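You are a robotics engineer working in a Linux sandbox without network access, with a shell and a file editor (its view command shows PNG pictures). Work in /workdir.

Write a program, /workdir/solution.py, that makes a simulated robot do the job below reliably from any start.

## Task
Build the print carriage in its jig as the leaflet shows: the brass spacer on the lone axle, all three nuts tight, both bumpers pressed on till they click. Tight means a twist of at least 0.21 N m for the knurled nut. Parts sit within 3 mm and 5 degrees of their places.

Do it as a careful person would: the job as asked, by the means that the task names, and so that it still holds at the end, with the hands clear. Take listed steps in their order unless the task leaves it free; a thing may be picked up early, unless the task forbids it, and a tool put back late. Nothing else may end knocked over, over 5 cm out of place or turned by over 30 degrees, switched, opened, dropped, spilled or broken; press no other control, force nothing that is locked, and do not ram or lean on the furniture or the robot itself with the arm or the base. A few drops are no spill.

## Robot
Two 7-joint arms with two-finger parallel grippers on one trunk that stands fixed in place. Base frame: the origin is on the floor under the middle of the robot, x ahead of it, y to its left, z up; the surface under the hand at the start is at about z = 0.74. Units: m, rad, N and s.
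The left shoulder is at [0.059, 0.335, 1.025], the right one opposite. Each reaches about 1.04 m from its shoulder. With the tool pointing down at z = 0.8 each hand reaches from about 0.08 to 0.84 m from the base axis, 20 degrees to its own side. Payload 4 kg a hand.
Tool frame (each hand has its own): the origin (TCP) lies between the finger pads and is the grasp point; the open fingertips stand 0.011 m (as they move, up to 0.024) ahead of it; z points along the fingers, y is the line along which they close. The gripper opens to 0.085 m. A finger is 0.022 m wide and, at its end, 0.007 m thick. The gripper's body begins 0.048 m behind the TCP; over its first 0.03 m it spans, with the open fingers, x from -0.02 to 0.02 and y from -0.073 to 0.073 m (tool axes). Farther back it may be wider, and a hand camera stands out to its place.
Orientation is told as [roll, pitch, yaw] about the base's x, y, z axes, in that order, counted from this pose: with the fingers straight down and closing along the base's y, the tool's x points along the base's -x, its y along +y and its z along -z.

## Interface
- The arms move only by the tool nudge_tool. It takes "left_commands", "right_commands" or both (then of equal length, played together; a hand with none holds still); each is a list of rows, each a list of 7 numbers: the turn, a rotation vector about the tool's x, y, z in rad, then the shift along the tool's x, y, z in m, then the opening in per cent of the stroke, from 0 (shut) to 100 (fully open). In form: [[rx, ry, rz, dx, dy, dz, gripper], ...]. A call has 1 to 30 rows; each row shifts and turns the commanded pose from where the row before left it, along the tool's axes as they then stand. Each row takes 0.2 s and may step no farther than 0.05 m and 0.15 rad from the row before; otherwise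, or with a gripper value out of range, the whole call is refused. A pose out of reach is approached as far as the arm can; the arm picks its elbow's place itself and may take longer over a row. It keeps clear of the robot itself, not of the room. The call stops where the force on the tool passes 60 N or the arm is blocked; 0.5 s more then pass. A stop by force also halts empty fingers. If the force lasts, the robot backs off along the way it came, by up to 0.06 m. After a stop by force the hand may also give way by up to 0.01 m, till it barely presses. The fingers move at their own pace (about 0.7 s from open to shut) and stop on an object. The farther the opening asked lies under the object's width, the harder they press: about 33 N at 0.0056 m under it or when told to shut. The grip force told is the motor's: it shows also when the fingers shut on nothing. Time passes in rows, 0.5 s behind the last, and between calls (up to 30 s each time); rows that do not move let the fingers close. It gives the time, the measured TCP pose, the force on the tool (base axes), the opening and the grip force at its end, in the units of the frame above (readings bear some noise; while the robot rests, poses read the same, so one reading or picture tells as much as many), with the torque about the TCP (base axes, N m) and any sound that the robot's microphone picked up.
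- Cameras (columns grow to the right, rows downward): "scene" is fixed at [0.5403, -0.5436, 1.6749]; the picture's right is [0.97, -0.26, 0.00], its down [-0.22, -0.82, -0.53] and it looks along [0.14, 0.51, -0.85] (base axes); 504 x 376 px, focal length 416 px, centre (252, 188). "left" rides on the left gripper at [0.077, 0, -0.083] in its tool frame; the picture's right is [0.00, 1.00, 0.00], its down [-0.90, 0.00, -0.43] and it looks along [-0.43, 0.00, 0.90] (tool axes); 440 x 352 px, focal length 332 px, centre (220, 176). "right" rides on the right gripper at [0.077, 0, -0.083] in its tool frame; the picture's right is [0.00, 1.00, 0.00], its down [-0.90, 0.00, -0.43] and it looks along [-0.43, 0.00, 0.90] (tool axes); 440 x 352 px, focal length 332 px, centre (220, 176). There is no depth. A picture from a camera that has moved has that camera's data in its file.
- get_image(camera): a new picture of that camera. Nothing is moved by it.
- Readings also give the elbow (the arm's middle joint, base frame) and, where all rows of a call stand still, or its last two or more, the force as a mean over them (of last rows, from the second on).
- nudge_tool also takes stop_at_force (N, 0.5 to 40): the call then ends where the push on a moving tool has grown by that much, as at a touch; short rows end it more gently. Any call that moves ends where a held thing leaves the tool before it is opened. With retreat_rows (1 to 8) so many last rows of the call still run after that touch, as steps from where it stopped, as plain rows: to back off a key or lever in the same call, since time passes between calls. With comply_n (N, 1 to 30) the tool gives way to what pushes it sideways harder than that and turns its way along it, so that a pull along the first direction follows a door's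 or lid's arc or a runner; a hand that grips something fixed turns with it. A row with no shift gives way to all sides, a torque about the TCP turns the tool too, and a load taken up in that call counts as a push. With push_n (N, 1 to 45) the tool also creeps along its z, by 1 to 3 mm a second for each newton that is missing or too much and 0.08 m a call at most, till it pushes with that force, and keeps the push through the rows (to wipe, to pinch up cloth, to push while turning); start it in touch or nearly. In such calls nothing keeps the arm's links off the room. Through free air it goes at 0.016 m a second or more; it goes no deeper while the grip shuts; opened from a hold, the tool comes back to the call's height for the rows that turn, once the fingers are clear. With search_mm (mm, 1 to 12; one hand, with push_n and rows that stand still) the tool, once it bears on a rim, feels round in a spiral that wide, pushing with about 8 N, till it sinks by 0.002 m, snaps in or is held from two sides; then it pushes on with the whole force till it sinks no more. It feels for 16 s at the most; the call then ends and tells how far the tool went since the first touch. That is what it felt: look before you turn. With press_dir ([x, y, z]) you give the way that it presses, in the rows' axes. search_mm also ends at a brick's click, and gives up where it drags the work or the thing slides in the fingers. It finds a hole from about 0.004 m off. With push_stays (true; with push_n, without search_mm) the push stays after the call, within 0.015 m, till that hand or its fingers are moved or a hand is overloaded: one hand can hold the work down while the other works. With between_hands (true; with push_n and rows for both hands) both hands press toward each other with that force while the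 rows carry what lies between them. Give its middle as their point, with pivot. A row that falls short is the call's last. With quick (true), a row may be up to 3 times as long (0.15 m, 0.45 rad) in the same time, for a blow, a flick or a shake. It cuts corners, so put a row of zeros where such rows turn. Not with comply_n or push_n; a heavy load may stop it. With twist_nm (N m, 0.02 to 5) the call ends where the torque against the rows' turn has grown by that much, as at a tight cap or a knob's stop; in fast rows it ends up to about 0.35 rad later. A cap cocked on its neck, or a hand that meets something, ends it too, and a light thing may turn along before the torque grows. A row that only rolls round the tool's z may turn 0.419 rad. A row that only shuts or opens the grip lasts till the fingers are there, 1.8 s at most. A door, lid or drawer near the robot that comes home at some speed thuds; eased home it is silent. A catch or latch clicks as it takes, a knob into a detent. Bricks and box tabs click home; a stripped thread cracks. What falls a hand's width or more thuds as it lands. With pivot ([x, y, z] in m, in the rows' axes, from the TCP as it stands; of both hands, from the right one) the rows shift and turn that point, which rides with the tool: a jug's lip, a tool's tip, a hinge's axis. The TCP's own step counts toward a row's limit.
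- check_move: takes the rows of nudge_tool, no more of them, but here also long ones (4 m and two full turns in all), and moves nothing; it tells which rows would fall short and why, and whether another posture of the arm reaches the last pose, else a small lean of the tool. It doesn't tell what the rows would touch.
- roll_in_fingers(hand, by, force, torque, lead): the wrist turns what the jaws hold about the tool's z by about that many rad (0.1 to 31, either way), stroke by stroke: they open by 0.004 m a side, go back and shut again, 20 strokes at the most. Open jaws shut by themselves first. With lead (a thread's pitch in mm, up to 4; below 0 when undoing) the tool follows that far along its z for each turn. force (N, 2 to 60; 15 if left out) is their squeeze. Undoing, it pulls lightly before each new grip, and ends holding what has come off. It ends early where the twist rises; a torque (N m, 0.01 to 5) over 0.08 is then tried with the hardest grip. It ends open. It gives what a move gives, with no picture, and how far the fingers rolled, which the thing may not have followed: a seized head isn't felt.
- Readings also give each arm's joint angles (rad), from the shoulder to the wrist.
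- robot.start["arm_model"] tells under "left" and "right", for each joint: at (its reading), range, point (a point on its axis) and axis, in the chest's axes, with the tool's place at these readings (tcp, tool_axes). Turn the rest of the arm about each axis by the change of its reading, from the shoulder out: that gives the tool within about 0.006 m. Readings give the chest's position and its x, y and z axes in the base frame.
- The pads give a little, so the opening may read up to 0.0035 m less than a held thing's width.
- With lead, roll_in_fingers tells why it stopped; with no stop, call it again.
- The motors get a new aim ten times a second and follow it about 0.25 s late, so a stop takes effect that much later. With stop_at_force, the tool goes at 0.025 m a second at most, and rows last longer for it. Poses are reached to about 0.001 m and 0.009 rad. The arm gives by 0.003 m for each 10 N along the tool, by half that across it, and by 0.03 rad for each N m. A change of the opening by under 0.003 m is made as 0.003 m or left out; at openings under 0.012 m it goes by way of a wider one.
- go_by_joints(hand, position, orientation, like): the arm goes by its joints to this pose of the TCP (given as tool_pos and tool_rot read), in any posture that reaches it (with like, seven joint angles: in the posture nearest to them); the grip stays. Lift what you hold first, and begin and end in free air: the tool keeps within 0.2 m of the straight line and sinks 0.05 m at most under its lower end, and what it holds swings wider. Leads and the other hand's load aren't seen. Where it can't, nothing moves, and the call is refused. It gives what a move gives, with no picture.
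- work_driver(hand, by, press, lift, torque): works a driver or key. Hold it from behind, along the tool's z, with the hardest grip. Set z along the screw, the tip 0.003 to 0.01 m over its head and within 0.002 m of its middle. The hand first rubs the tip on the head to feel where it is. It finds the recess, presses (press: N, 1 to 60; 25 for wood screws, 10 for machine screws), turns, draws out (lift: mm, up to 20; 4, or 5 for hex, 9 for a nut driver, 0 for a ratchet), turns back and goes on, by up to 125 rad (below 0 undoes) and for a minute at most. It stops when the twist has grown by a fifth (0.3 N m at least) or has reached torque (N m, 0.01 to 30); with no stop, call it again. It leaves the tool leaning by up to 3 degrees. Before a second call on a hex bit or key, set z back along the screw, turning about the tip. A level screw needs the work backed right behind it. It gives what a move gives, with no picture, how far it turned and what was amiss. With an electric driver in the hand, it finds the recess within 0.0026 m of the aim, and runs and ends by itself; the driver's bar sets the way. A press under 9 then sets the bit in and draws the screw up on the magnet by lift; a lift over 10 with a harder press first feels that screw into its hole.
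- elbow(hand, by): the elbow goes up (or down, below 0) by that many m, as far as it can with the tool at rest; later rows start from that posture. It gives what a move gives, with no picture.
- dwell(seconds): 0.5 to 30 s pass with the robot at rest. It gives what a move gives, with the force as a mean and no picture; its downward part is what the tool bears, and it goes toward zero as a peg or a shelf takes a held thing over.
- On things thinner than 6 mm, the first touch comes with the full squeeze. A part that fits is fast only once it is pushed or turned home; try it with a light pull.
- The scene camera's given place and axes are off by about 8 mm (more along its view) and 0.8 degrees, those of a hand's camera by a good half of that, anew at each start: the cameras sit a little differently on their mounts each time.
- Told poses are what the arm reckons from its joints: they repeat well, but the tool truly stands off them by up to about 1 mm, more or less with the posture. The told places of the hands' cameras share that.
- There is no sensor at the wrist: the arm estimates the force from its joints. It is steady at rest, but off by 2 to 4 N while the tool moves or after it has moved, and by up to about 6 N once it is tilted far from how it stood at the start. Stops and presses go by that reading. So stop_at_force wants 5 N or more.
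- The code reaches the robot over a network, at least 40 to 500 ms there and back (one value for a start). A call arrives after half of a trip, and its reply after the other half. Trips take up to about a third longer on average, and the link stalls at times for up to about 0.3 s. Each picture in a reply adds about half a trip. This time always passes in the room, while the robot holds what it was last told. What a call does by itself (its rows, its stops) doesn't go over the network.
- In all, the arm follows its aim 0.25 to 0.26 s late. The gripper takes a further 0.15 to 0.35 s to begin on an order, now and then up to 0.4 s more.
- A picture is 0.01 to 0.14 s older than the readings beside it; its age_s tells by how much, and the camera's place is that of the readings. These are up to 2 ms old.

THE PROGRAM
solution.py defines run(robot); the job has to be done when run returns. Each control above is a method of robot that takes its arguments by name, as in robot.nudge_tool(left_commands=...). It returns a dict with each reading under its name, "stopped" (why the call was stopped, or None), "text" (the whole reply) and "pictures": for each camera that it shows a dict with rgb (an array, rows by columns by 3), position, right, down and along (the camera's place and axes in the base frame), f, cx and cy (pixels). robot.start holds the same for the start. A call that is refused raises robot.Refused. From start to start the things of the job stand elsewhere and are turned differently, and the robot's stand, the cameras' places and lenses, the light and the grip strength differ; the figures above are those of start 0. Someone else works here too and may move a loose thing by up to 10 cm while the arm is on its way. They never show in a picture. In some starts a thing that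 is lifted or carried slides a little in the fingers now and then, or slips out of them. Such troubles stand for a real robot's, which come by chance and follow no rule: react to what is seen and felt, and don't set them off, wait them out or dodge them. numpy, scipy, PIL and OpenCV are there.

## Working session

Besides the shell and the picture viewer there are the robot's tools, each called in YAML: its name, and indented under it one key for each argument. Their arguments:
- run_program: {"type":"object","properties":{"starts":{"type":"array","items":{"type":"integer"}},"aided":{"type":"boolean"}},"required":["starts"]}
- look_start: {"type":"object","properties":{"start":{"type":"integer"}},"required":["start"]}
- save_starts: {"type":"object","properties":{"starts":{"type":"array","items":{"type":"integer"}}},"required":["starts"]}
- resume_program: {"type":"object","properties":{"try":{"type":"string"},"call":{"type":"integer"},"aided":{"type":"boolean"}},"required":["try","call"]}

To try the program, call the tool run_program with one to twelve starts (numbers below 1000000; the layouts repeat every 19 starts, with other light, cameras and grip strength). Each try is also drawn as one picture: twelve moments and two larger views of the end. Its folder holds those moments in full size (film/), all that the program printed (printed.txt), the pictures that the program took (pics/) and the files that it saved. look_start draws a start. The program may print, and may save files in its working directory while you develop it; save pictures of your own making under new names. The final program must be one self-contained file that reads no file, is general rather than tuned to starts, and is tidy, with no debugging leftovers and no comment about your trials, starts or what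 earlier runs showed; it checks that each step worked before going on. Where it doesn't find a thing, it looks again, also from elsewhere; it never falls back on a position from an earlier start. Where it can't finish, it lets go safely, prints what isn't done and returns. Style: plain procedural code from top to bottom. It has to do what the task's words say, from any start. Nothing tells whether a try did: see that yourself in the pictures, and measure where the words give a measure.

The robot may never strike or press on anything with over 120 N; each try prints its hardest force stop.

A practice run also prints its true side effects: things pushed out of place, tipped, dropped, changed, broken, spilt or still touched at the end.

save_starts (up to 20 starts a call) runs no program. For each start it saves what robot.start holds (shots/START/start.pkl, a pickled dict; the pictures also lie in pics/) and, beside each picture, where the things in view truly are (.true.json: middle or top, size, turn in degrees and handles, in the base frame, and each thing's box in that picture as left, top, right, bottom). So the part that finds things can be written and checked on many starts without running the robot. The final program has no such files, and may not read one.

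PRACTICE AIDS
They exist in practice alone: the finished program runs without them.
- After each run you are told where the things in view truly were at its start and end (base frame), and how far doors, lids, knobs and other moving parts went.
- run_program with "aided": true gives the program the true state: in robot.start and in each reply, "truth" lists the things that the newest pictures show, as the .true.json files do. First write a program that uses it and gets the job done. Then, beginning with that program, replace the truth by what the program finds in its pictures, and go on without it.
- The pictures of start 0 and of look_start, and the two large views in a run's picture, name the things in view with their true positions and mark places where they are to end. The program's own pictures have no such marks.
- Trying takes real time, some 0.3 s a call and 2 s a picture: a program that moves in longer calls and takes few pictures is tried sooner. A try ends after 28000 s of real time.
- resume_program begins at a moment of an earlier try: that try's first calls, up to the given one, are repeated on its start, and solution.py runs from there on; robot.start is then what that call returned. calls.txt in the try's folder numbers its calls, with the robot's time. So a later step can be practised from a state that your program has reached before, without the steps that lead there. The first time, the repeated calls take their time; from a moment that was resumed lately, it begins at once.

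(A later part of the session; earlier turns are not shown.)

View /workdir/dev/a.png

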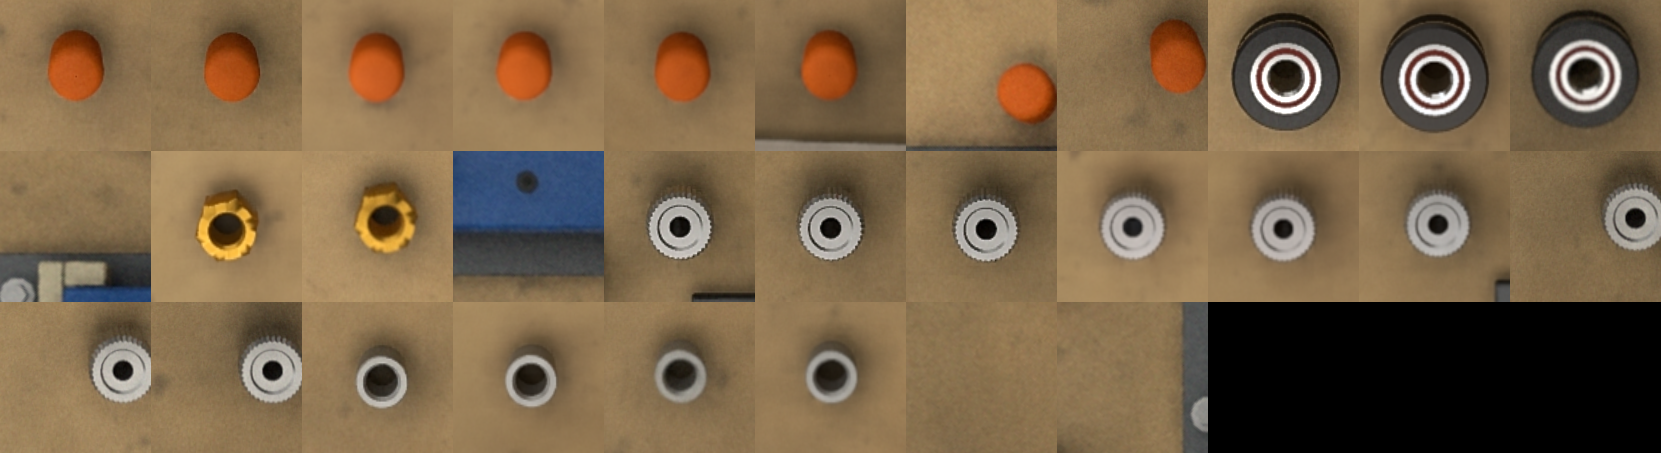

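```bash
cd /workdir && ls -la . dev runs start0 start0/pics
```

```text
.:
total 40
drwxr-xr-x  7 agent agent 4096 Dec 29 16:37 .
drwxr-xr-x 22 root  root  4096 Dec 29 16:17 ..
drwxr-xr-x  2 agent agent 4096 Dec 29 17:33 dev
drwxr-xr-x  2 agent agent 4096 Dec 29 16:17 pics
drwxr-xr-x 12 agent agent 4096 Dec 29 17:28 runs
drwxr-xr-x 21 agent agent 4096 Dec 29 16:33 shots
-rw-r--r--  1 agent agent 3782 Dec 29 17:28 solution.py
drwxr-xr-x  3 agent agent 4096 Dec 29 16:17 start0

dev:
total 10552
drwxr-xr-x 2 agent agent    4096 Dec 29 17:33 .
drwxr-xr-x 7 agent agent    4096 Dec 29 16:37 ..
-rw-r--r-- 1 agent agent  831745 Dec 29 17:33 a.png
-rw-r--r-- 1 agent agent  469513 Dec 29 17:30 b.png
-rw-r--r-- 1 agent agent    1943 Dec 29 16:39 base.py
-rw-r--r-- 1 agent agent 1924580 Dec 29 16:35 c.png
-rw-r--r-- 1 agent agent    2502 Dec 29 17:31 core.py
-rw-r--r-- 1 agent agent  106642 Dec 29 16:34 lay.png
-rw-r--r-- 1 agent agent    1859 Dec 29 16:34 lay.py
-rw-r--r-- 1 agent agent    1003 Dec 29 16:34 m.py
-rw-r--r-- 1 agent agent     676 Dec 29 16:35 mont.py
-rw-r--r-- 1 agent agent    1253 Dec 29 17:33 mounts.pkl
-rw-r--r-- 1 agent agent   24407 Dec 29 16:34 o.txt
-rw-r--r-- 1 agent agent 1833178 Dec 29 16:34 s0.png
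-rw-r--r-- 1 agent agent 1762268 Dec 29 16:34 scenes0.png
-rw-r--r-- 1 agent agent 1773921 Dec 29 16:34 scenes1.png
-rw-r--r-- 1 agent agent 1701436 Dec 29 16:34 scenes2.png
-rw-r--r-- 1 agent agent  304219 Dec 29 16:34 scenes3.png
-rw-r--r-- 1 agent agent    2889 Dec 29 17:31 t_cal.py
-rw-r--r-- 1 agent agent    1126 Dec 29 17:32 t_crop.py
-rw-r--r-- 1 agent agent    3809 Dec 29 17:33 t_geo.py
-rw-r--r-- 1 agent agent    1405 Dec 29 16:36 tri.py

runs:
total 48
drwxr-xr-x 12 agent agent 4096 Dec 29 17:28 .
drwxr-xr-x  7 agent agent 4096 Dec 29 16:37 ..
drwxr-xr-x  4 agent agent 4096 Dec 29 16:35 002_start0
drwxr-xr-x  4 agent agent 4096 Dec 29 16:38 003_start0
drwxr-xr-x  4 agent agent 4096 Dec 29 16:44 004_start0
drwxr-xr-x  4 agent agent 4096 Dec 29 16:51 005_start2
drwxr-xr-x  4 agent agent 4096 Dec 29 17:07 006_start2
drwxr-xr-x  4 agent agent 4096 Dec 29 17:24 007_start2
drwxr-xr-x  4 agent agent 4096 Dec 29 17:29 008_start12
drwxr-xr-x  4 agent agent 4096 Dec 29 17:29 008_start5
drwxr-xr-x  4 agent agent 4096 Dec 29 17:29 008_start8
drwxr-xr-x  4 agent agent 4096 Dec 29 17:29 008_start9

start0:
total 12
drwxr-xr-x 3 agent agent 4096 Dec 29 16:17 .
drwxr-xr-x 7 agent agent 4096 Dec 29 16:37 ..
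drwxr-xr-x 2 agent agent 4096 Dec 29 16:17 pics

start0/pics:
total 752
drwxr-xr-x 2 agent agent   4096 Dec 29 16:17 .
drwxr-xr-x 3 agent agent   4096 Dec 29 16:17 ..
-rw-r--r-- 1 agent agent    192 Jan  1  1970 000_left.json
-rw-r--r-- 1 agent agent 193879 Jan  1  1970 000_left.png
-rw-r--r-- 1 agent agent    197 Jan  1  1970 000_right.json
-rw-r--r-- 1 agent agent 234136 Jan  1  1970 000_right.png
-rw-r--r-- 1 agent agent    198 Jan  1  1970 000_scene.json
-rw-r--r-- 1 agent agent 312758 Jan  1  1970 000_scene.png
```

```bash
cd /workdir && cat dev/base.py && echo ------- && cat dev/core.py && echo ------- && cat dev/t_cal.py && echo ------ && cat solution.py
```

```text
import numpy as np, cv2, pickle, time
from scipy.spatial.transform import Rotation as Rot
R0 = np.diag([-1.0, 1.0, -1.0])
S = {}
CMD = {}
def rot(rpy): return Rot.from_euler('xyz', rpy).as_matrix() @ R0
def pose(h): return np.array(S['r'][h+'_tool_pos']), rot(S['r'][h+'_tool_rot'])
def init(robot):
    S['r']=robot.start; S['robot']=robot
    for h in ('left','right'): CMD[h]=pose(h)
def rows_to(p0,Ra,p1,Rb,g,step=0.04,turn=0.14):
    rv = Rot.from_matrix(Ra.T@Rb).as_rotvec()
    n = int(max(1,np.ceil(np.linalg.norm(p1-p0)/step),np.ceil(np.linalg.norm(rv)/turn)))
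    out=[];R=Ra
    for i in range(n):
        out.append([*map(float,rv/n),*map(float,R.T@(p1-p0)/n),g]); R=R@Rot.from_rotvec(rv/n).as_matrix()
    return out
def show(tag,h,r):
    extra=[l for l in r['text'].split('\n') if not l.startswith(('left','right','clock','chest'))]
    print(tag,h,r[h+'_tool_pos'],r[h+'_tool_rot'],'F',r[h+'_wrist_force'],r[h+'_moment'],'w',r[h+'_width'],r[h+'_grip_force'],r['clock'],extra)
def call(name,tag=None,h=None,**k):
    r=getattr(S['robot'],name)(**k)
    if 'left_tool_pos' in r: S['r']=r
    if tag: show(tag,h or k.get('hand'),r); CMD[h or k.get('hand')]=pose(h or k.get('hand'))
    return r
def go(h,p,rpy=(0,0,0),g=100,step=0.04,tag=None,**k):
    p0,Ra=CMD[h]
    r=call('nudge_tool',**{h+'_commands':rows_to(p0,Ra,np.array(p,float),rot(rpy),g,step)},**k)
    CMD[h]=(np.array(p,float),rot(rpy))
    if r['stopped']: CMD[h]=pose(h)
    if tag or r['stopped']: show(tag,h,r)
    return r
def still(h,g,n=1,tag=None,**k):
    r=call('nudge_tool',**{h+'_commands':[[0]*6+[g]]*n},**k)
    if k: CMD[h]=pose(h)
    if tag: show(tag,h,r)
    return r
def snap(h,near=None):
    r=call('get_image',camera=h)
    if near is not None and 'truth' in r: print('   truth',[(t['name'],t['centre'],t['yaw'],t['tilt']) for t in r['truth'] if np.hypot(*(np.array(t['centre'][:2])-near[:2]))<0.03 and 'plate' not in t['name']])
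    return r
-------
import cv2
import numpy as np
from scipy import ndimage
from scipy.optimize import least_squares
from scipy.spatial.transform import Rotation
TABLE=0.74
TAN=np.array([160.,132.,92.])
def table_colour(rgb):
    px=cv2.blur(rgb,(5,5)).reshape(-1,3)[::7].astype(float)+1
    warm=np.log(px[:,0]/px[:,2]); green=np.log(px[:,1]**2/px[:,0]/px[:,2])
    tan=(warm>0.25)&(warm<0.95)&(abs(green-0.15)<0.25)&(px[:,0]>60)
    return np.median(px[tan],axis=0), tan.mean()
def mkview(pic,mount=np.zeros(6),tan=None):
    told=np.array([pic['right'],pic['down'],pic['along']]).T
    told=Rotation.from_matrix(told).as_matrix()
    if tan is None: tan=table_colour(pic['rgb'])[0]
    v=dict(rgb=(pic['rgb']*(TAN/tan)).astype(np.float32),told=(np.array(pic['position']),told),f=pic['f'],c=np.array([pic['cx'],pic['cy']])-0.5)
    return mounted(v,mount)
def mounted(v,m):
    p,R=v['told']
    return dict(v,eye=p+R@m[:3],axes=R@Rotation.from_rotvec(m[3:]).as_matrix())
def project(v,p):
    q=(p-v['eye'])@v['axes']
    return v['c']+v['f']*q[...,:2]/np.maximum(q[...,2:],1e-3)
def sample(img,uv):
    sh=uv.shape[:-1]; uv=uv.reshape(-1,2)
    if img.ndim==2: return ndimage.map_coordinates(img,uv.T[::-1],order=1,cval=np.nan).reshape(sh)
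    return np.stack([sample(img[...,k],uv) for k in range(3)],-1).reshape(*sh,3)
def top_view(v,c,half,res):
    g=np.arange(-half,half+res/2,res); X,Y=np.meshgrid(g,g,indexing='ij')
    return sample(v['rgb'],project(v,np.stack([X,Y,0*X],-1)+c))
def circle(x,y,z,r,n):
    a=np.arange(n)*2*np.pi/n; o=np.c_[np.cos(a),np.sin(a),0*a]
    return np.array([x,y,z])+r*o,o
def line(a,b,z,n):
    a,b=np.array(a),np.array(b); d=(b-a)/np.linalg.norm(b-a)
    return np.c_[np.linspace(a,b,n),np.full(n,z)],np.tile([d[1],-d[0],0],(n,1))
def place(x,p):
    R=Rotation.from_euler('z',x[3]).as_matrix()
    return p@R.T+x[:3]
def measure(v,chan,P,N,span,least):
    t=np.linspace(-span,span,25)
    uv=project(v,P[:,None]+t[:,None]*N[:,None])
    d=project(v,P+1e-4*np.cross([0,0,1],N))-project(v,P)
    n=np.c_[d[:,1],-d[:,0]]/np.linalg.norm(d,axis=1,keepdims=True)
    n*=np.sign(np.sum(n*(uv[:,-1]-uv[:,0]),1))[:,None]
    fall=sample(chan,uv-n[:,None])-sample(chan,uv+n[:,None])
    ok=np.isfinite(fall).all(1); fall=np.nan_to_num(fall)
    k=fall.argmax(1); i=np.arange(len(P)); peak=fall[i,k]
    w=np.clip(fall-0.6*peak[:,None],0,None)*(np.linalg.norm(uv-uv[i,k][:,None],axis=2)<2.5)+1e-9
    at=(w[...,None]*uv).sum(1)/w.sum(1)[:,None]
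    return at,n,ok&(peak>least)&(k>0)&(k<24)
-------
import pickle,sys; sys.path.insert(0,'dev')
from core import *
def plate(g):
    hx,hy,x1,y1,x2,y2,r,z=g
    cs=[line((hx,-hy+.004),(hx,hy-.004),z,30),line((hx-.004,hy),(-hx+.004,hy),z,20),line((-hx,hy-.004),(-hx,-hy+.004),z,30),line((-hx+.004,-hy),(hx-.004,-hy),z,20)]
    for x,y in((x1,y1),(x1,-y1),(x2,y2),(x2,-y2)):
        p,n=circle(x,y,z,r,20); cs.append((p,-n))
    return np.vstack([c[0] for c in cs]),np.vstack([c[1] for c in cs])
G0=np.array([.062,.1,-.049,.04,.047,.018,.004,.764])
sets=[]
for s in (9,12,5,8):
    D=pickle.load(open(f'runs/008_start{s}/log.pkl','rb')); C=np.array([t for t in D['truth'] if 'plate' in t['name']][0]['centre'][:2])
    for h in ('left','right'):
        L=[l for l in D['log'] if l['hand']==h]
        tan=np.median([table_colour(l['pic']['rgb'])[0] for l in L[:4]],0); 
        obs=[]
        for l in L:
            if l['tag']!='cal': continue
            v=mkview(l['pic'],tan=tan); ch=cv2.GaussianBlur(v['rgb'][...,2]-v['rgb'][...,0],(0,0),0.8)
            P,N=plate(G0); P=P+[*C,0]
            use=np.r_[np.sum((P[:100]-v['eye'])*N[:100],1)>0.005,np.ones(80,bool)]
            g=np.arange(-.014,.0141,.001); sh=np.stack(np.meshgrid(g,g,[-.006,-.003,0,.003,.006]),-1).reshape(-1,1,3)
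            sc=np.nan_to_num(np.clip(sample(ch,project(v,P[use]+sh-.0015*N[use]))-sample(ch,project(v,P[use]+sh+.0015*N[use])),0,60)).sum(1)
            m=np.r_[-v['axes'].T@sh[sc.argmax(),0],0,0,0]
            for span in (.003,.002,.0015):
                at,n,ok=measure(mounted(v,m),ch,P,N,span,12); ok&=use
                f=lambda m:np.r_[np.sum((project(mounted(v,m),P)-at)*n,1)[ok],m[3:]*50]
                r=least_squares(f,m,loss='soft_l1',f_scale=.3,x_scale=.001); m=r.x
            ok[ok]=abs(r.fun[:-3])<1
            obs.append((v,at,n,ok))
            #print(s,h,(m*1000).round(1),ok.sum(),use.sum(),np.std(r.fun[abs(r.fun)<1]).round(2))
        sets.append((s,h,C,obs,tan))
def res1(st,x,g):
    P,N=plate(g); P=place(np.r_[x[6:8]+st[2],0,x[8]],P)
    return np.concatenate([np.sum((project(mounted(v,x[:6]),P)-at)*n,1)[ok] for v,at,n,ok in st[3]])
def res(X):
    g=np.r_[X[:7],.764]
    return np.concatenate([res1(st,X[7+9*i:16+9*i],g) for i,st in enumerate(sets)])
r=least_squares(res,np.r_[G0[:7],np.zeros(9*len(sets))],loss='soft_l1',f_scale=.3,x_scale=.001)
print('geom',(r.x[:7]*1000).round(2),np.std(r.fun))
out={}
for i,st in enumerate(sets):
    x=r.x[7+9*i:16+9*i]; print(st[0],st[1],st[4],(x*1000).round(1),np.std(res1(st,x,np.r_[r.x[:7],.764])).round(2)); out[st[0],st[1]]=(x[:6],st[4])
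pickle.dump(out,open('dev/mounts.pkl','wb'))
Rs=[];ts=[]
for l in D['log']:
    R=Rotation.from_euler('xyz',l['rot']).as_matrix()@np.diag([-1,1,-1]); p,Rc=mkview(l['pic'],tan=TAN)['told']
    Rs.append(R.T@Rc); ts.append(R.T@(p-l['pos']))
print(np.mean(Rs,0).round(4),np.mean(ts,0).round(5),np.std(Rs,0).round(4),np.std(ts,0).round(5))
------
import numpy as np, cv2, pickle, time
from scipy.spatial.transform import Rotation as Rot
R0 = np.diag([-1.0, 1.0, -1.0])
S = {}
CMD = {}
def rot(rpy): return Rot.from_euler('xyz', rpy).as_matrix() @ R0
def pose(h): return np.array(S['r'][h+'_tool_pos']), rot(S['r'][h+'_tool_rot'])
def init(robot):
    S['r']=robot.start; S['robot']=robot
    for h in ('left','right'): CMD[h]=pose(h)
def rows_to(p0,Ra,p1,Rb,g,step=0.04,turn=0.14):
    rv = Rot.from_matrix(Ra.T@Rb).as_rotvec()
    n = int(max(1,np.ceil(np.linalg.norm(p1-p0)/step),np.ceil(np.linalg.norm(rv)/turn)))
    out=[];R=Ra
    for i in range(n):
        out.append([*map(float,rv/n),*map(float,R.T@(p1-p0)/n),g]); R=R@Rot.from_rotvec(rv/n).as_matrix()
    return out
def show(tag,h,r):
    extra=[l for l in r['text'].split('\n') if not l.startswith(('left','right','clock','chest'))]
    print(tag,h,r[h+'_tool_pos'],r[h+'_tool_rot'],'F',r[h+'_wrist_force'],r[h+'_moment'],'w',r[h+'_width'],r[h+'_grip_force'],r['clock'],extra)
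def call(name,tag=None,h=None,**k):
    r=getattr(S['robot'],name)(**k)
    if 'left_tool_pos' in r: S['r']=r
    if tag: show(tag,h or k.get('hand'),r); CMD[h or k.get('hand')]=pose(h or k.get('hand'))
    return r
def go(h,p,rpy=(0,0,0),g=100,step=0.04,tag=None,**k):
    p0,Ra=CMD[h]
    r=call('nudge_tool',**{h+'_commands':rows_to(p0,Ra,np.array(p,float),rot(rpy),g,step)},**k)
    CMD[h]=(np.array(p,float),rot(rpy))
    if r['stopped']: CMD[h]=pose(h)
    if tag or r['stopped']: show(tag,h,r)
    return r
def still(h,g,n=1,tag=None,**k):
    r=call('nudge_tool',**{h+'_commands':[[0]*6+[g]]*n},**k)
    if k: CMD[h]=pose(h)
    if tag: show(tag,h,r)
    return r
def snap(h,near=None):
    r=call('get_image',camera=h)
    if near is not None and 'truth' in r: print('   truth',[(t['name'],t['centre'],t['yaw'],t['tilt']) for t in r['truth'] if np.hypot(*(np.array(t['centre'][:2])-near[:2]))<0.03 and 'plate' not in t['name']])
    return r
LOG=[]
def shot(h,tag):
    r=call('get_image',camera=h)
    LOG.append(dict(tag=tag,hand=h,pic=r['pictures'][h],pos=S['r'][h+'_tool_pos'],rot=S['r'][h+'_tool_rot'],width=S['r'][h+'_width'],truth=r.get('truth')))
def both(pl,pr):
    a=CMD['left'];b=CMD['right']
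    n=int(np.ceil(max(np.linalg.norm(a[0]-pl),np.linalg.norm(b[0]-pr))/0.045))
    rows=lambda c,p:[[*map(float,Rot.from_matrix(c[1].T@R0).as_rotvec()/n),*map(float,c[1].T@(p-c[0])/n),100]]*n
    call('nudge_tool',left_commands=rows(a,np.array(pl)),right_commands=rows(b,np.array(pr)))
    CMD['left']=pose('left');CMD['right']=pose('right')
    print(np.round(pose('left')[0]-pl,4),np.round(pose('right')[0]-pr,4),S['r']['left_joint angles'],S['r']['right_joint angles'])
def run(robot):
    init(robot)
    T=robot.start['truth']
    C=np.array([t for t in T if t['name']=='carriage plate'][0]['centre'][:2])
    for dx,yl,yr in ((-.19,.13,-.38),(-.19,.38,-.13),(.05,.38,-.13),(.05,.13,-.38)):
        x=min(C[0]+dx,0.68)
        both([x,C[1]+yl,.97],[x,C[1]+yr,.97]); shot('left','survey'); shot('right','survey')
    for h,s in (('left',1),('right',-1)):
        sh=np.array([.06,.33*s]); d=C-sh; L=np.linalg.norm(d); P=sh+d*min(L-.01,.68)/L
        for yaw,z in ((0,.87),(0,.93),(1.3*s,.9),(2.6*s,.9)):
            go(h,[*P,z],(0,0,yaw),tag='cal'); shot(h,'cal')
        go(h,[*P,.9],(0,0,0))
        for t in T:
            q=np.array(t['centre'][:2])
            if t['name'] in ('carriage plate','leaflet','cam roller') or (q[1]-C[1])*s<0.08 or np.linalg.norm(q-sh)>.7: continue
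            if t['name']=='guide wheel' and any(l['tag']=='guide wheel' for l in LOG): continue
            go(h,[*q,.86 if t['name']=='wheel yoke' else .845]); shot(h,t['name'])
        go(h,[.4,.45*s,.95])
    pickle.dump(dict(log=LOG,truth=T),open('log.pkl','wb'))
    print('\n'*3000)
```

```bash
cd /workdir && cat dev/t_geo.py && cat dev/t_crop.py && cat dev/mont.py && python -c "
import pickle,json
d=pickle.load(open('shots/0/start.pkl','rb'))
print(d.keys())
print(d['arm_model'])
print({k:v for k,v in d['pictures']['left'].items() if k!='rgb'})
" && ls shots/0 shots/0/pics && cat shots/0/pics/*scene*.true.json | head -c 3500
```

```text
src=open('dev/t_cal.py').read().split("def res1")[0]
exec(src)
M=pickle.load(open('dev/mounts.pkl','rb'))
names='hx+ hx- hy x1 y1 x2 y2 rs zs ze rt px py rp zp zt'.split()
G=np.array([.0613,.0613,.099,-.0497,.04,.0456,.018,.004,.764,.764,.0031,-.036,.0775,.0042,.776,.815])
def model(g):
    a,b,hy,x1,y1,x2,y2,rs,zs,ze,rt,px,py,rp,zp,zt=g
    cs=[line((a,-hy+.004),(a,hy-.004),ze,30),line((a-.004,hy),(-b+.004,hy),ze,20),line((-b,hy-.004),(-b,-hy+.004),ze,30),line((-b+.004,-hy),(a-.004,-hy),ze,20)]
    for x,y in((x1,y1),(x1,-y1),(x2,y2),(x2,-y2)):
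        p,n=circle(x,y,zs,rs,20); cs.append((p,-n))
    for x,y in((-.036,0),(.034,.058),(.034,-.058)): cs.append(circle(x,y,zt,rt,20))
    for s in(1,-1): cs.append(circle(px,s*py,zp,rp,20))
    return np.vstack([c[0] for c in cs]),np.vstack([c[1] for c in cs])
S2=[]
for st in sets:
    obs=[]
    for v,at,n,ok in st[3]:
        P,N=model(G); P=P+[*st[2],0]; vv=mounted(v,M[st[0],st[1]][0])
        ch=cv2.GaussianBlur(v['rgb'].min(2),(0,0),0.6)
        a2,n2,o2=measure(vv,ch,P[180:],N[180:],.0018,25)
        o2&=np.repeat(o2.reshape(-1,20).mean(1)>.75,20)
        obs.append((v,np.vstack([at,a2]),np.vstack([n,n2]),np.r_[ok,o2]))
    S2.append(obs)
def r1(i,x,g,full=False):
    P,N=model(g); P=place(np.r_[x[6:8]+sets[i][2],0,x[8]],P)
    rr=[np.where(ok,np.sum((project(mounted(v,x[:6]),P)-at)*n,1),np.nan if full else 0) for v,at,n,ok in S2[i]]
    return np.array(rr) if full else np.r_[np.concatenate(rr),x[8]*2000]
def res(X): return np.concatenate([r1(i,X[16+9*i:25+9*i],np.r_[X[:15],.815]) for i in range(8)])
r=least_squares(res,np.r_[G,np.concatenate([np.r_[M[st[0],st[1]][0],0,0,0] for st in sets])],loss='cauchy',f_scale=.4,x_scale=.001,max_nfev=30)
print(dict(zip(names,(r.x[:16]*1000).round(2).tolist())))
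for i,st in enumerate(sets):
    x=r.x[16+9*i:25+9*i]; e=abs(r1(i,x,r.x[:16],True)); print(st[0],st[1],(x*1000).round(1),[np.nanmedian(e[:,a:b]).round(2) for a,b in((0,100),(100,180),(180,240),(240,280))]); M[st[0],st[1]]=(x[:6],st[4])
pickle.dump(M,open('dev/mounts.pkl','wb'))
rows=[]
H={'round wheel spacer':.752,'hex wheel spacer':.752,'guide wheel':.755,'knurled nut':.758,'end bumper':.76}
for s in (9,12,5,8):
    D=pickle.load(open(f'runs/008_start{s}/log.pkl','rb'))
    for l in D['log']:
        if l['tag'] in H:
            v=mkview(l['pic'],*M[s,l['hand']]); rows.append((l['tag'],np.nan_to_num(top_view(v,np.array([*l['pos'][:2],H[l['tag']]]),.03,.0004)).clip(0,255).astype(np.uint8)))
rows=[r[1] for r in sorted(rows,key=lambda r:r[0])]
while len(rows)%11: rows.append(rows[0]*0)
cv2.imwrite('dev/a.png',np.vstack([np.hstack(rows[k:k+11]) for k in range(0,len(rows),11)])[:,:,::-1])
prof={}
for s in (9,12,5,8):
    D=pickle.load(open(f'runs/008_start{s}/log.pkl','rb'))
    for l in D['log']:
        if l['tag'] in H and l['tag']!='end bumper' and s!=8:
            v=mkview(l['pic'],*M[s,l['hand']]); c=np.array([t['centre'] for t in D['truth'] if t['name']==l['tag']]); c=c[np.argmin(np.linalg.norm(c[:,:2]-l['pos'][:2],axis=1))]
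            if np.linalg.norm(c[:2]-l['pos'][:2])>.003: continue
            rr=np.arange(2,25,.5)/1000; ro={'guide wheel':.021,'knurled nut':.013}.get(l['tag'],.011)
            def pol(c): return np.array([sample(v['rgb'].mean(2),project(v,circle(*c,H[l['tag']],r,48)[0])) for r in rr])
            best=min(((np.nanstd(pol(c[:2]+[dx,dy])[rr<ro],axis=1).mean(),dx,dy) for dx in np.arange(-.002,.0021,.0004) for dy in np.arange(-.002,.0021,.0004)))
            p=np.median(pol(c[:2]+best[1:]),1); d=np.diff(p)
            pk=[(round(float(np.average(rr[i-1:i+2]+.00025,weights=abs(d[i-1:i+2]))*1000),1),int(d[i])) for i in range(1,len(d)-1) if abs(d[i])>7 and abs(d[i])>=abs(d[i-1]) and abs(d[i])>=abs(d[i+1])]
            print(s,l['tag'],np.round(np.array(best[1:])*1000,1),pk)
src=open('dev/t_cal.py').read().split("def res1")[0]
exec(src)
G=np.array([.0613,.099,-.0497,.04,.0456,.018,.004,.764])
rows=[];M={}
for st in sets:
    def f(x):
        P,N=plate(G); P=place(np.r_[x[6:8]+st[2],0,0],P)
        return np.concatenate([np.sum((project(mounted(v,x[:6]),P)-at)*n,1)[ok] for v,at,n,ok in st[3]])
    r=least_squares(f,np.zeros(8),loss='cauchy',f_scale=.3,x_scale=.001); x=r.x
    print(st[0],st[1],(x*1000).round(1),np.median(abs(r.fun)).round(2)); M[st[0],st[1]]=(x[:6],st[4])
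    row=[]
    for k,pts in ((0,[(-.035,0,.815),(.035,.058,.815),(-.035,.078,.776),(-.05,.04,.764),(.046,.018,.764),(.0,.1,.764)]),(2,[(-.035,0,.815),(.035,.058,.815),(.035,-.058,.815),(-.035,.078,.776),(-.035,-.078,.776),(-.062,0,.764)])):
        v=mounted(st[3][k][0],x[:6])
        for p in pts:
            t=np.nan_to_num(top_view(v,np.array(p)+[*(st[2]+x[6:8]),0],.008,.000125)).clip(0,255).astype(np.uint8).copy()
            t[64,::4]=(255,0,0);t[::4,64]=(255,0,0); row.append(t)
    rows.append(np.hstack(row))
pickle.dump(M,open('dev/mounts.pkl','wb'))
cv2.imwrite('dev/a.png',np.vstack(rows[:6])[:,:,::-1])
import sys, cv2, numpy as np
# usage: mont.py out scale cols files...
out=sys.argv[1]; sc=float(sys.argv[2]); cols=int(sys.argv[3]); fs=sys.argv[4:]
ims=[]
for f in fs:
    im=cv2.imread(f); im=cv2.resize(im,None,fx=sc,fy=sc,interpolation=cv2.INTER_CUBIC if sc>=1 else cv2.INTER_AREA)
    cv2.putText(im,'/'.join(f.split('/')[-3:]).replace('/pics','').replace('.png',''),(3,12),0,0.4,(0,255,0))
    ims.append(im)
H=max(i.shape[0] for i in ims);W=max(i.shape[1] for i in ims)
ims=[np.pad(i,((0,H-i.shape[0]),(0,W-i.shape[1]),(0,0))) for i in ims]
while len(ims)%cols: ims.append(ims[0]*0)
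cv2.imwrite(out,np.vstack([np.hstack(ims[k:k+cols]) for k in range(0,len(ims),cols)]))
dict_keys(['stopped', 'text', 'clock', 'left_tool_pos', 'left_tool_rot', 'left_wrist_force', 'left_moment', 'left_width', 'left_grip_force', 'left_joint angles', 'left_elbow', 'right_tool_pos', 'right_tool_rot', 'right_wrist_force', 'right_moment', 'right_width', 'right_grip_force', 'right_joint angles', 'right_elbow', 'chest position', 'chest axes', 'pictures', 'arm_model'])
{'left': {'at': [-0.13404, 0.50737, -0.68068, 1.46747, 0.32446, 1.28142, 2.56494], 'range': [[-3.05433, 3.05433], [-2.19911, 2.19911], [-3.05433, 3.05433], [0.03491, 2.53073], [-3.05433, 3.05433], [-2.04204, 2.04204], [-3.05433, 3.05433]], 'point': [[0.06, 0.33, -0.1284], [0.0593, 0.3353, 0.0], [0.1597, 0.3553, 0.1839], [0.2582, 0.3636, 0.3697], [0.4228, 0.2491, 0.3122], [0.5077, 0.1936, 0.2819], [0.5076, 0.1934, 0.1145]], 'axis': [[0.0, 0.0, -1.0], [-0.1337, 0.991, 0.0], [0.4815, 0.0649, 0.874], [0.4412, 0.8437, -0.3058], [0.8029, -0.5233, -0.2854], [0.546, 0.8378, -0.0002], [-0.0001, -0.0001, -1.0]], 'slides': [False, False, False, False, False, False, False], 'tcp': [0.5076, 0.1934, -0.0276], 'tool_axes': [[-1.0, 0.0009, 0.0001], [0.0009, 1.0, -0.0001], [-0.0001, -0.0001, -1.0]]}, 'right': {'at': [-0.49829, 0.38502, -1.24198, 1.51268, 0.36826, 1.505, 2.4007], 'range': [[-3.05433, 3.05433], [-2.19911, 2.19911], [-3.05433, 3.05433], [0.03491, 2.53073], [-3.05433, 3.05433], [-2.04204, 2.04204], [-3.05433, 3.05433]], 'point': [[0.06, -0.33, -0.1284], [0.0574, -0.3347, 0.0], [0.1238, -0.3781, 0.195], [0.1893, -0.4114, 0.3922], [0.3382, -0.2659, 0.3805], [0.4157, -0.194, 0.3734], [0.4159, -0.1946, 0.2059]], 'axis': [[0.0, 0.0, 1.0], [0.4779, 0.8784, 0.0], [-0.33, 0.1795, -0.9268], [-0.6161, 0.7028, 0.3555], [-0.7332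, -0.6767, 0.0672], [-0.6784, 0.7346, -0.004], [-0.0017, 0.0039, 1.0]], 'slides': [False, False, False, False, False, False, False], 'tcp': [0.4161, -0.1951, 0.0639], 'tool_axes': [[-1.0, -0.0047, -0.0016], [-0.0047, 1.0, -0.0039], [0.0017, -0.0039, -1.0]]}}
{'position': array([0.4307, 0.1934, 1.081 ]), 'right': array([ 2.5e-03,  1.0e+00, -2.0e-04]), 'down': array([ 0.9028, -0.0021,  0.43  ]), 'along': array([ 0.43  , -0.0013, -0.9028]), 'f': 332.0, 'cx': 220.0, 'cy': 176.0, 'age_s': 0.043}
shots/0:
pics
start.pkl

shots/0/pics:
000_left.json
000_left.png
000_left.true.json
000_right.json
000_right.png
000_right.true.json
000_scene.json
000_scene.png
000_scene.true.json
{"time_s": 0.0, "things": [{"name": "round wheel spacer", "centre": [0.598, 0.277, 0.746], "size": [0.021, 0.021, 0.012], "yaw": -155.0, "tilt": 0, "foot_top_z": [0.74, 0.752], "box": [191, 120, 198, 128]}, {"name": "guide wheel", "centre": [0.748, 0.269, 0.747], "size": [0.044, 0.044, 0.015], "yaw": 178.0, "tilt": 0, "foot_top_z": [0.74, 0.755], "box": [237, 108, 252, 122]}, {"name": "round wheel spacer", "centre": [0.483, 0.271, 0.746], "size": [0.021, 0.021, 0.012], "yaw": -159.0, "tilt": 0, "foot_top_z": [0.74, 0.752], "box": [152, 129, 160, 138]}, {"name": "guide wheel", "centre": [0.475, 0.174, 0.747], "size": [0.044, 0.044, 0.015], "yaw": -142.0, "tilt": 0, "foot_top_z": [0.74, 0.755], "box": [150, 153, 166, 168]}, {"name": "hex wheel spacer", "centre": [0.624, 0.396, 0.746], "size": [0.027, 0.023, 0.012], "yaw": -141.0, "tilt": 0, "foot_top_z": [0.74, 0.752], "box": [191, 89, 200, 97]}, {"name": "guide wheel", "centre": [0.739, 0.147, 0.747], "size": [0.044, 0.044, 0.015], "yaw": 34.0, "tilt": 0, "foot_top_z": [0.74, 0.755], "box": [245, 139, 261, 154]}, {"name": "wheel yoke", "centre": [0.615, -0.295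, 0.745], "size": [0.148, 0.1, 0.01], "yaw": 50.0, "tilt": 0, "foot_top_z": [0.74, 0.75], "box": [219, 273, 277, 339]}, {"name": "knurled nut", "centre": [0.766, -0.017, 0.749], "size": [0.028, 0.028, 0.018], "yaw": 80.0, "tilt": 0, "foot_top_z": [0.74, 0.758], "box": [275, 186, 286, 197]}, {"name": "knurled nut", "centre": [0.533, 0.017, 0.749], "size": [0.028, 0.028, 0.018], "yaw": -54.0, "tilt": 0, "foot_top_z": [0.74, 0.758], "box": [184, 196, 195, 207]}, {"name": "knurled nut", "centre": [0.876, -0.289, 0.749], "size": [0.028, 0.028, 0.018], "yaw": 56.0, "tilt": 0, "foot_top_z": [0.74, 0.758], "box": [356, 271, 368, 284]}, {"name": "end bumper", "centre": [0.456, -0.119, 0.75], "size": [0.023, 0.023, 0.02], "yaw": -20.0, "tilt": 0, "foot_top_z": [0.74, 0.76], "box": [164, 252, 175, 264]}, {"name": "end bumper", "centre": [0.506, -0.061, 0.75], "size": [0.023, 0.023, 0.02], "yaw": -159.0, "tilt": 0, "foot_top_z": [0.74, 0.76], "box": [180, 226, 191, 237]}, {"name": "carriage plate", "centre": [0.64, -0.02, 0.783], "size": [0.2, 0.124, 0.063], "yaw": -90.0, "tilt": 0, "foot_top_z": [0.752, 0.815], "box": [202, 166, 268, 244]}]}
```

View /workdir/start0/pics/000_scene.png

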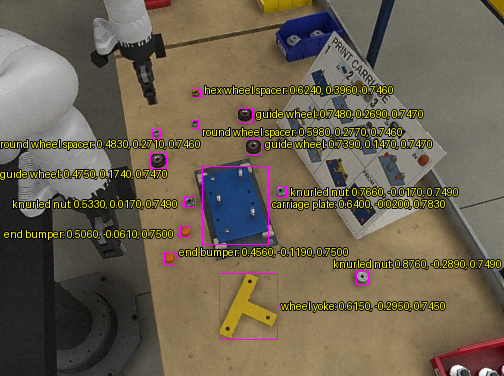

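```bash
cd /workdir && ls runs/008_start9/pics && python dev/mont.py dev/a.png 1 4 $(ls runs/008_start9/pics/*.png | head -16)
```

```text
000_left.json
000_left.png
000_right.json
000_right.png
000_scene.json
000_scene.png
002_left.json
002_left.png
003_right.json
003_right.png
005_left.json
005_left.png
006_right.json
006_right.png
008_left.json
008_left.png
010_right.json
010_right.png
012_left.json
012_left.png
013_right.json
013_right.png
015_left.json
015_left.png
018_left.json
018_left.png
020_left.json
020_left.png
023_left.json
023_left.png
027_left.json
027_left.png
029_left.json
029_left.png
031_left.json
031_left.png
035_right.json
035_right.png
038_right.json
038_right.png
040_right.json
040_right.png
043_right.json
043_right.png
047_right.json
047_right.png
049_right.json
049_right.png
051_right.json
051_right.png
053_right.json
053_right.png
```

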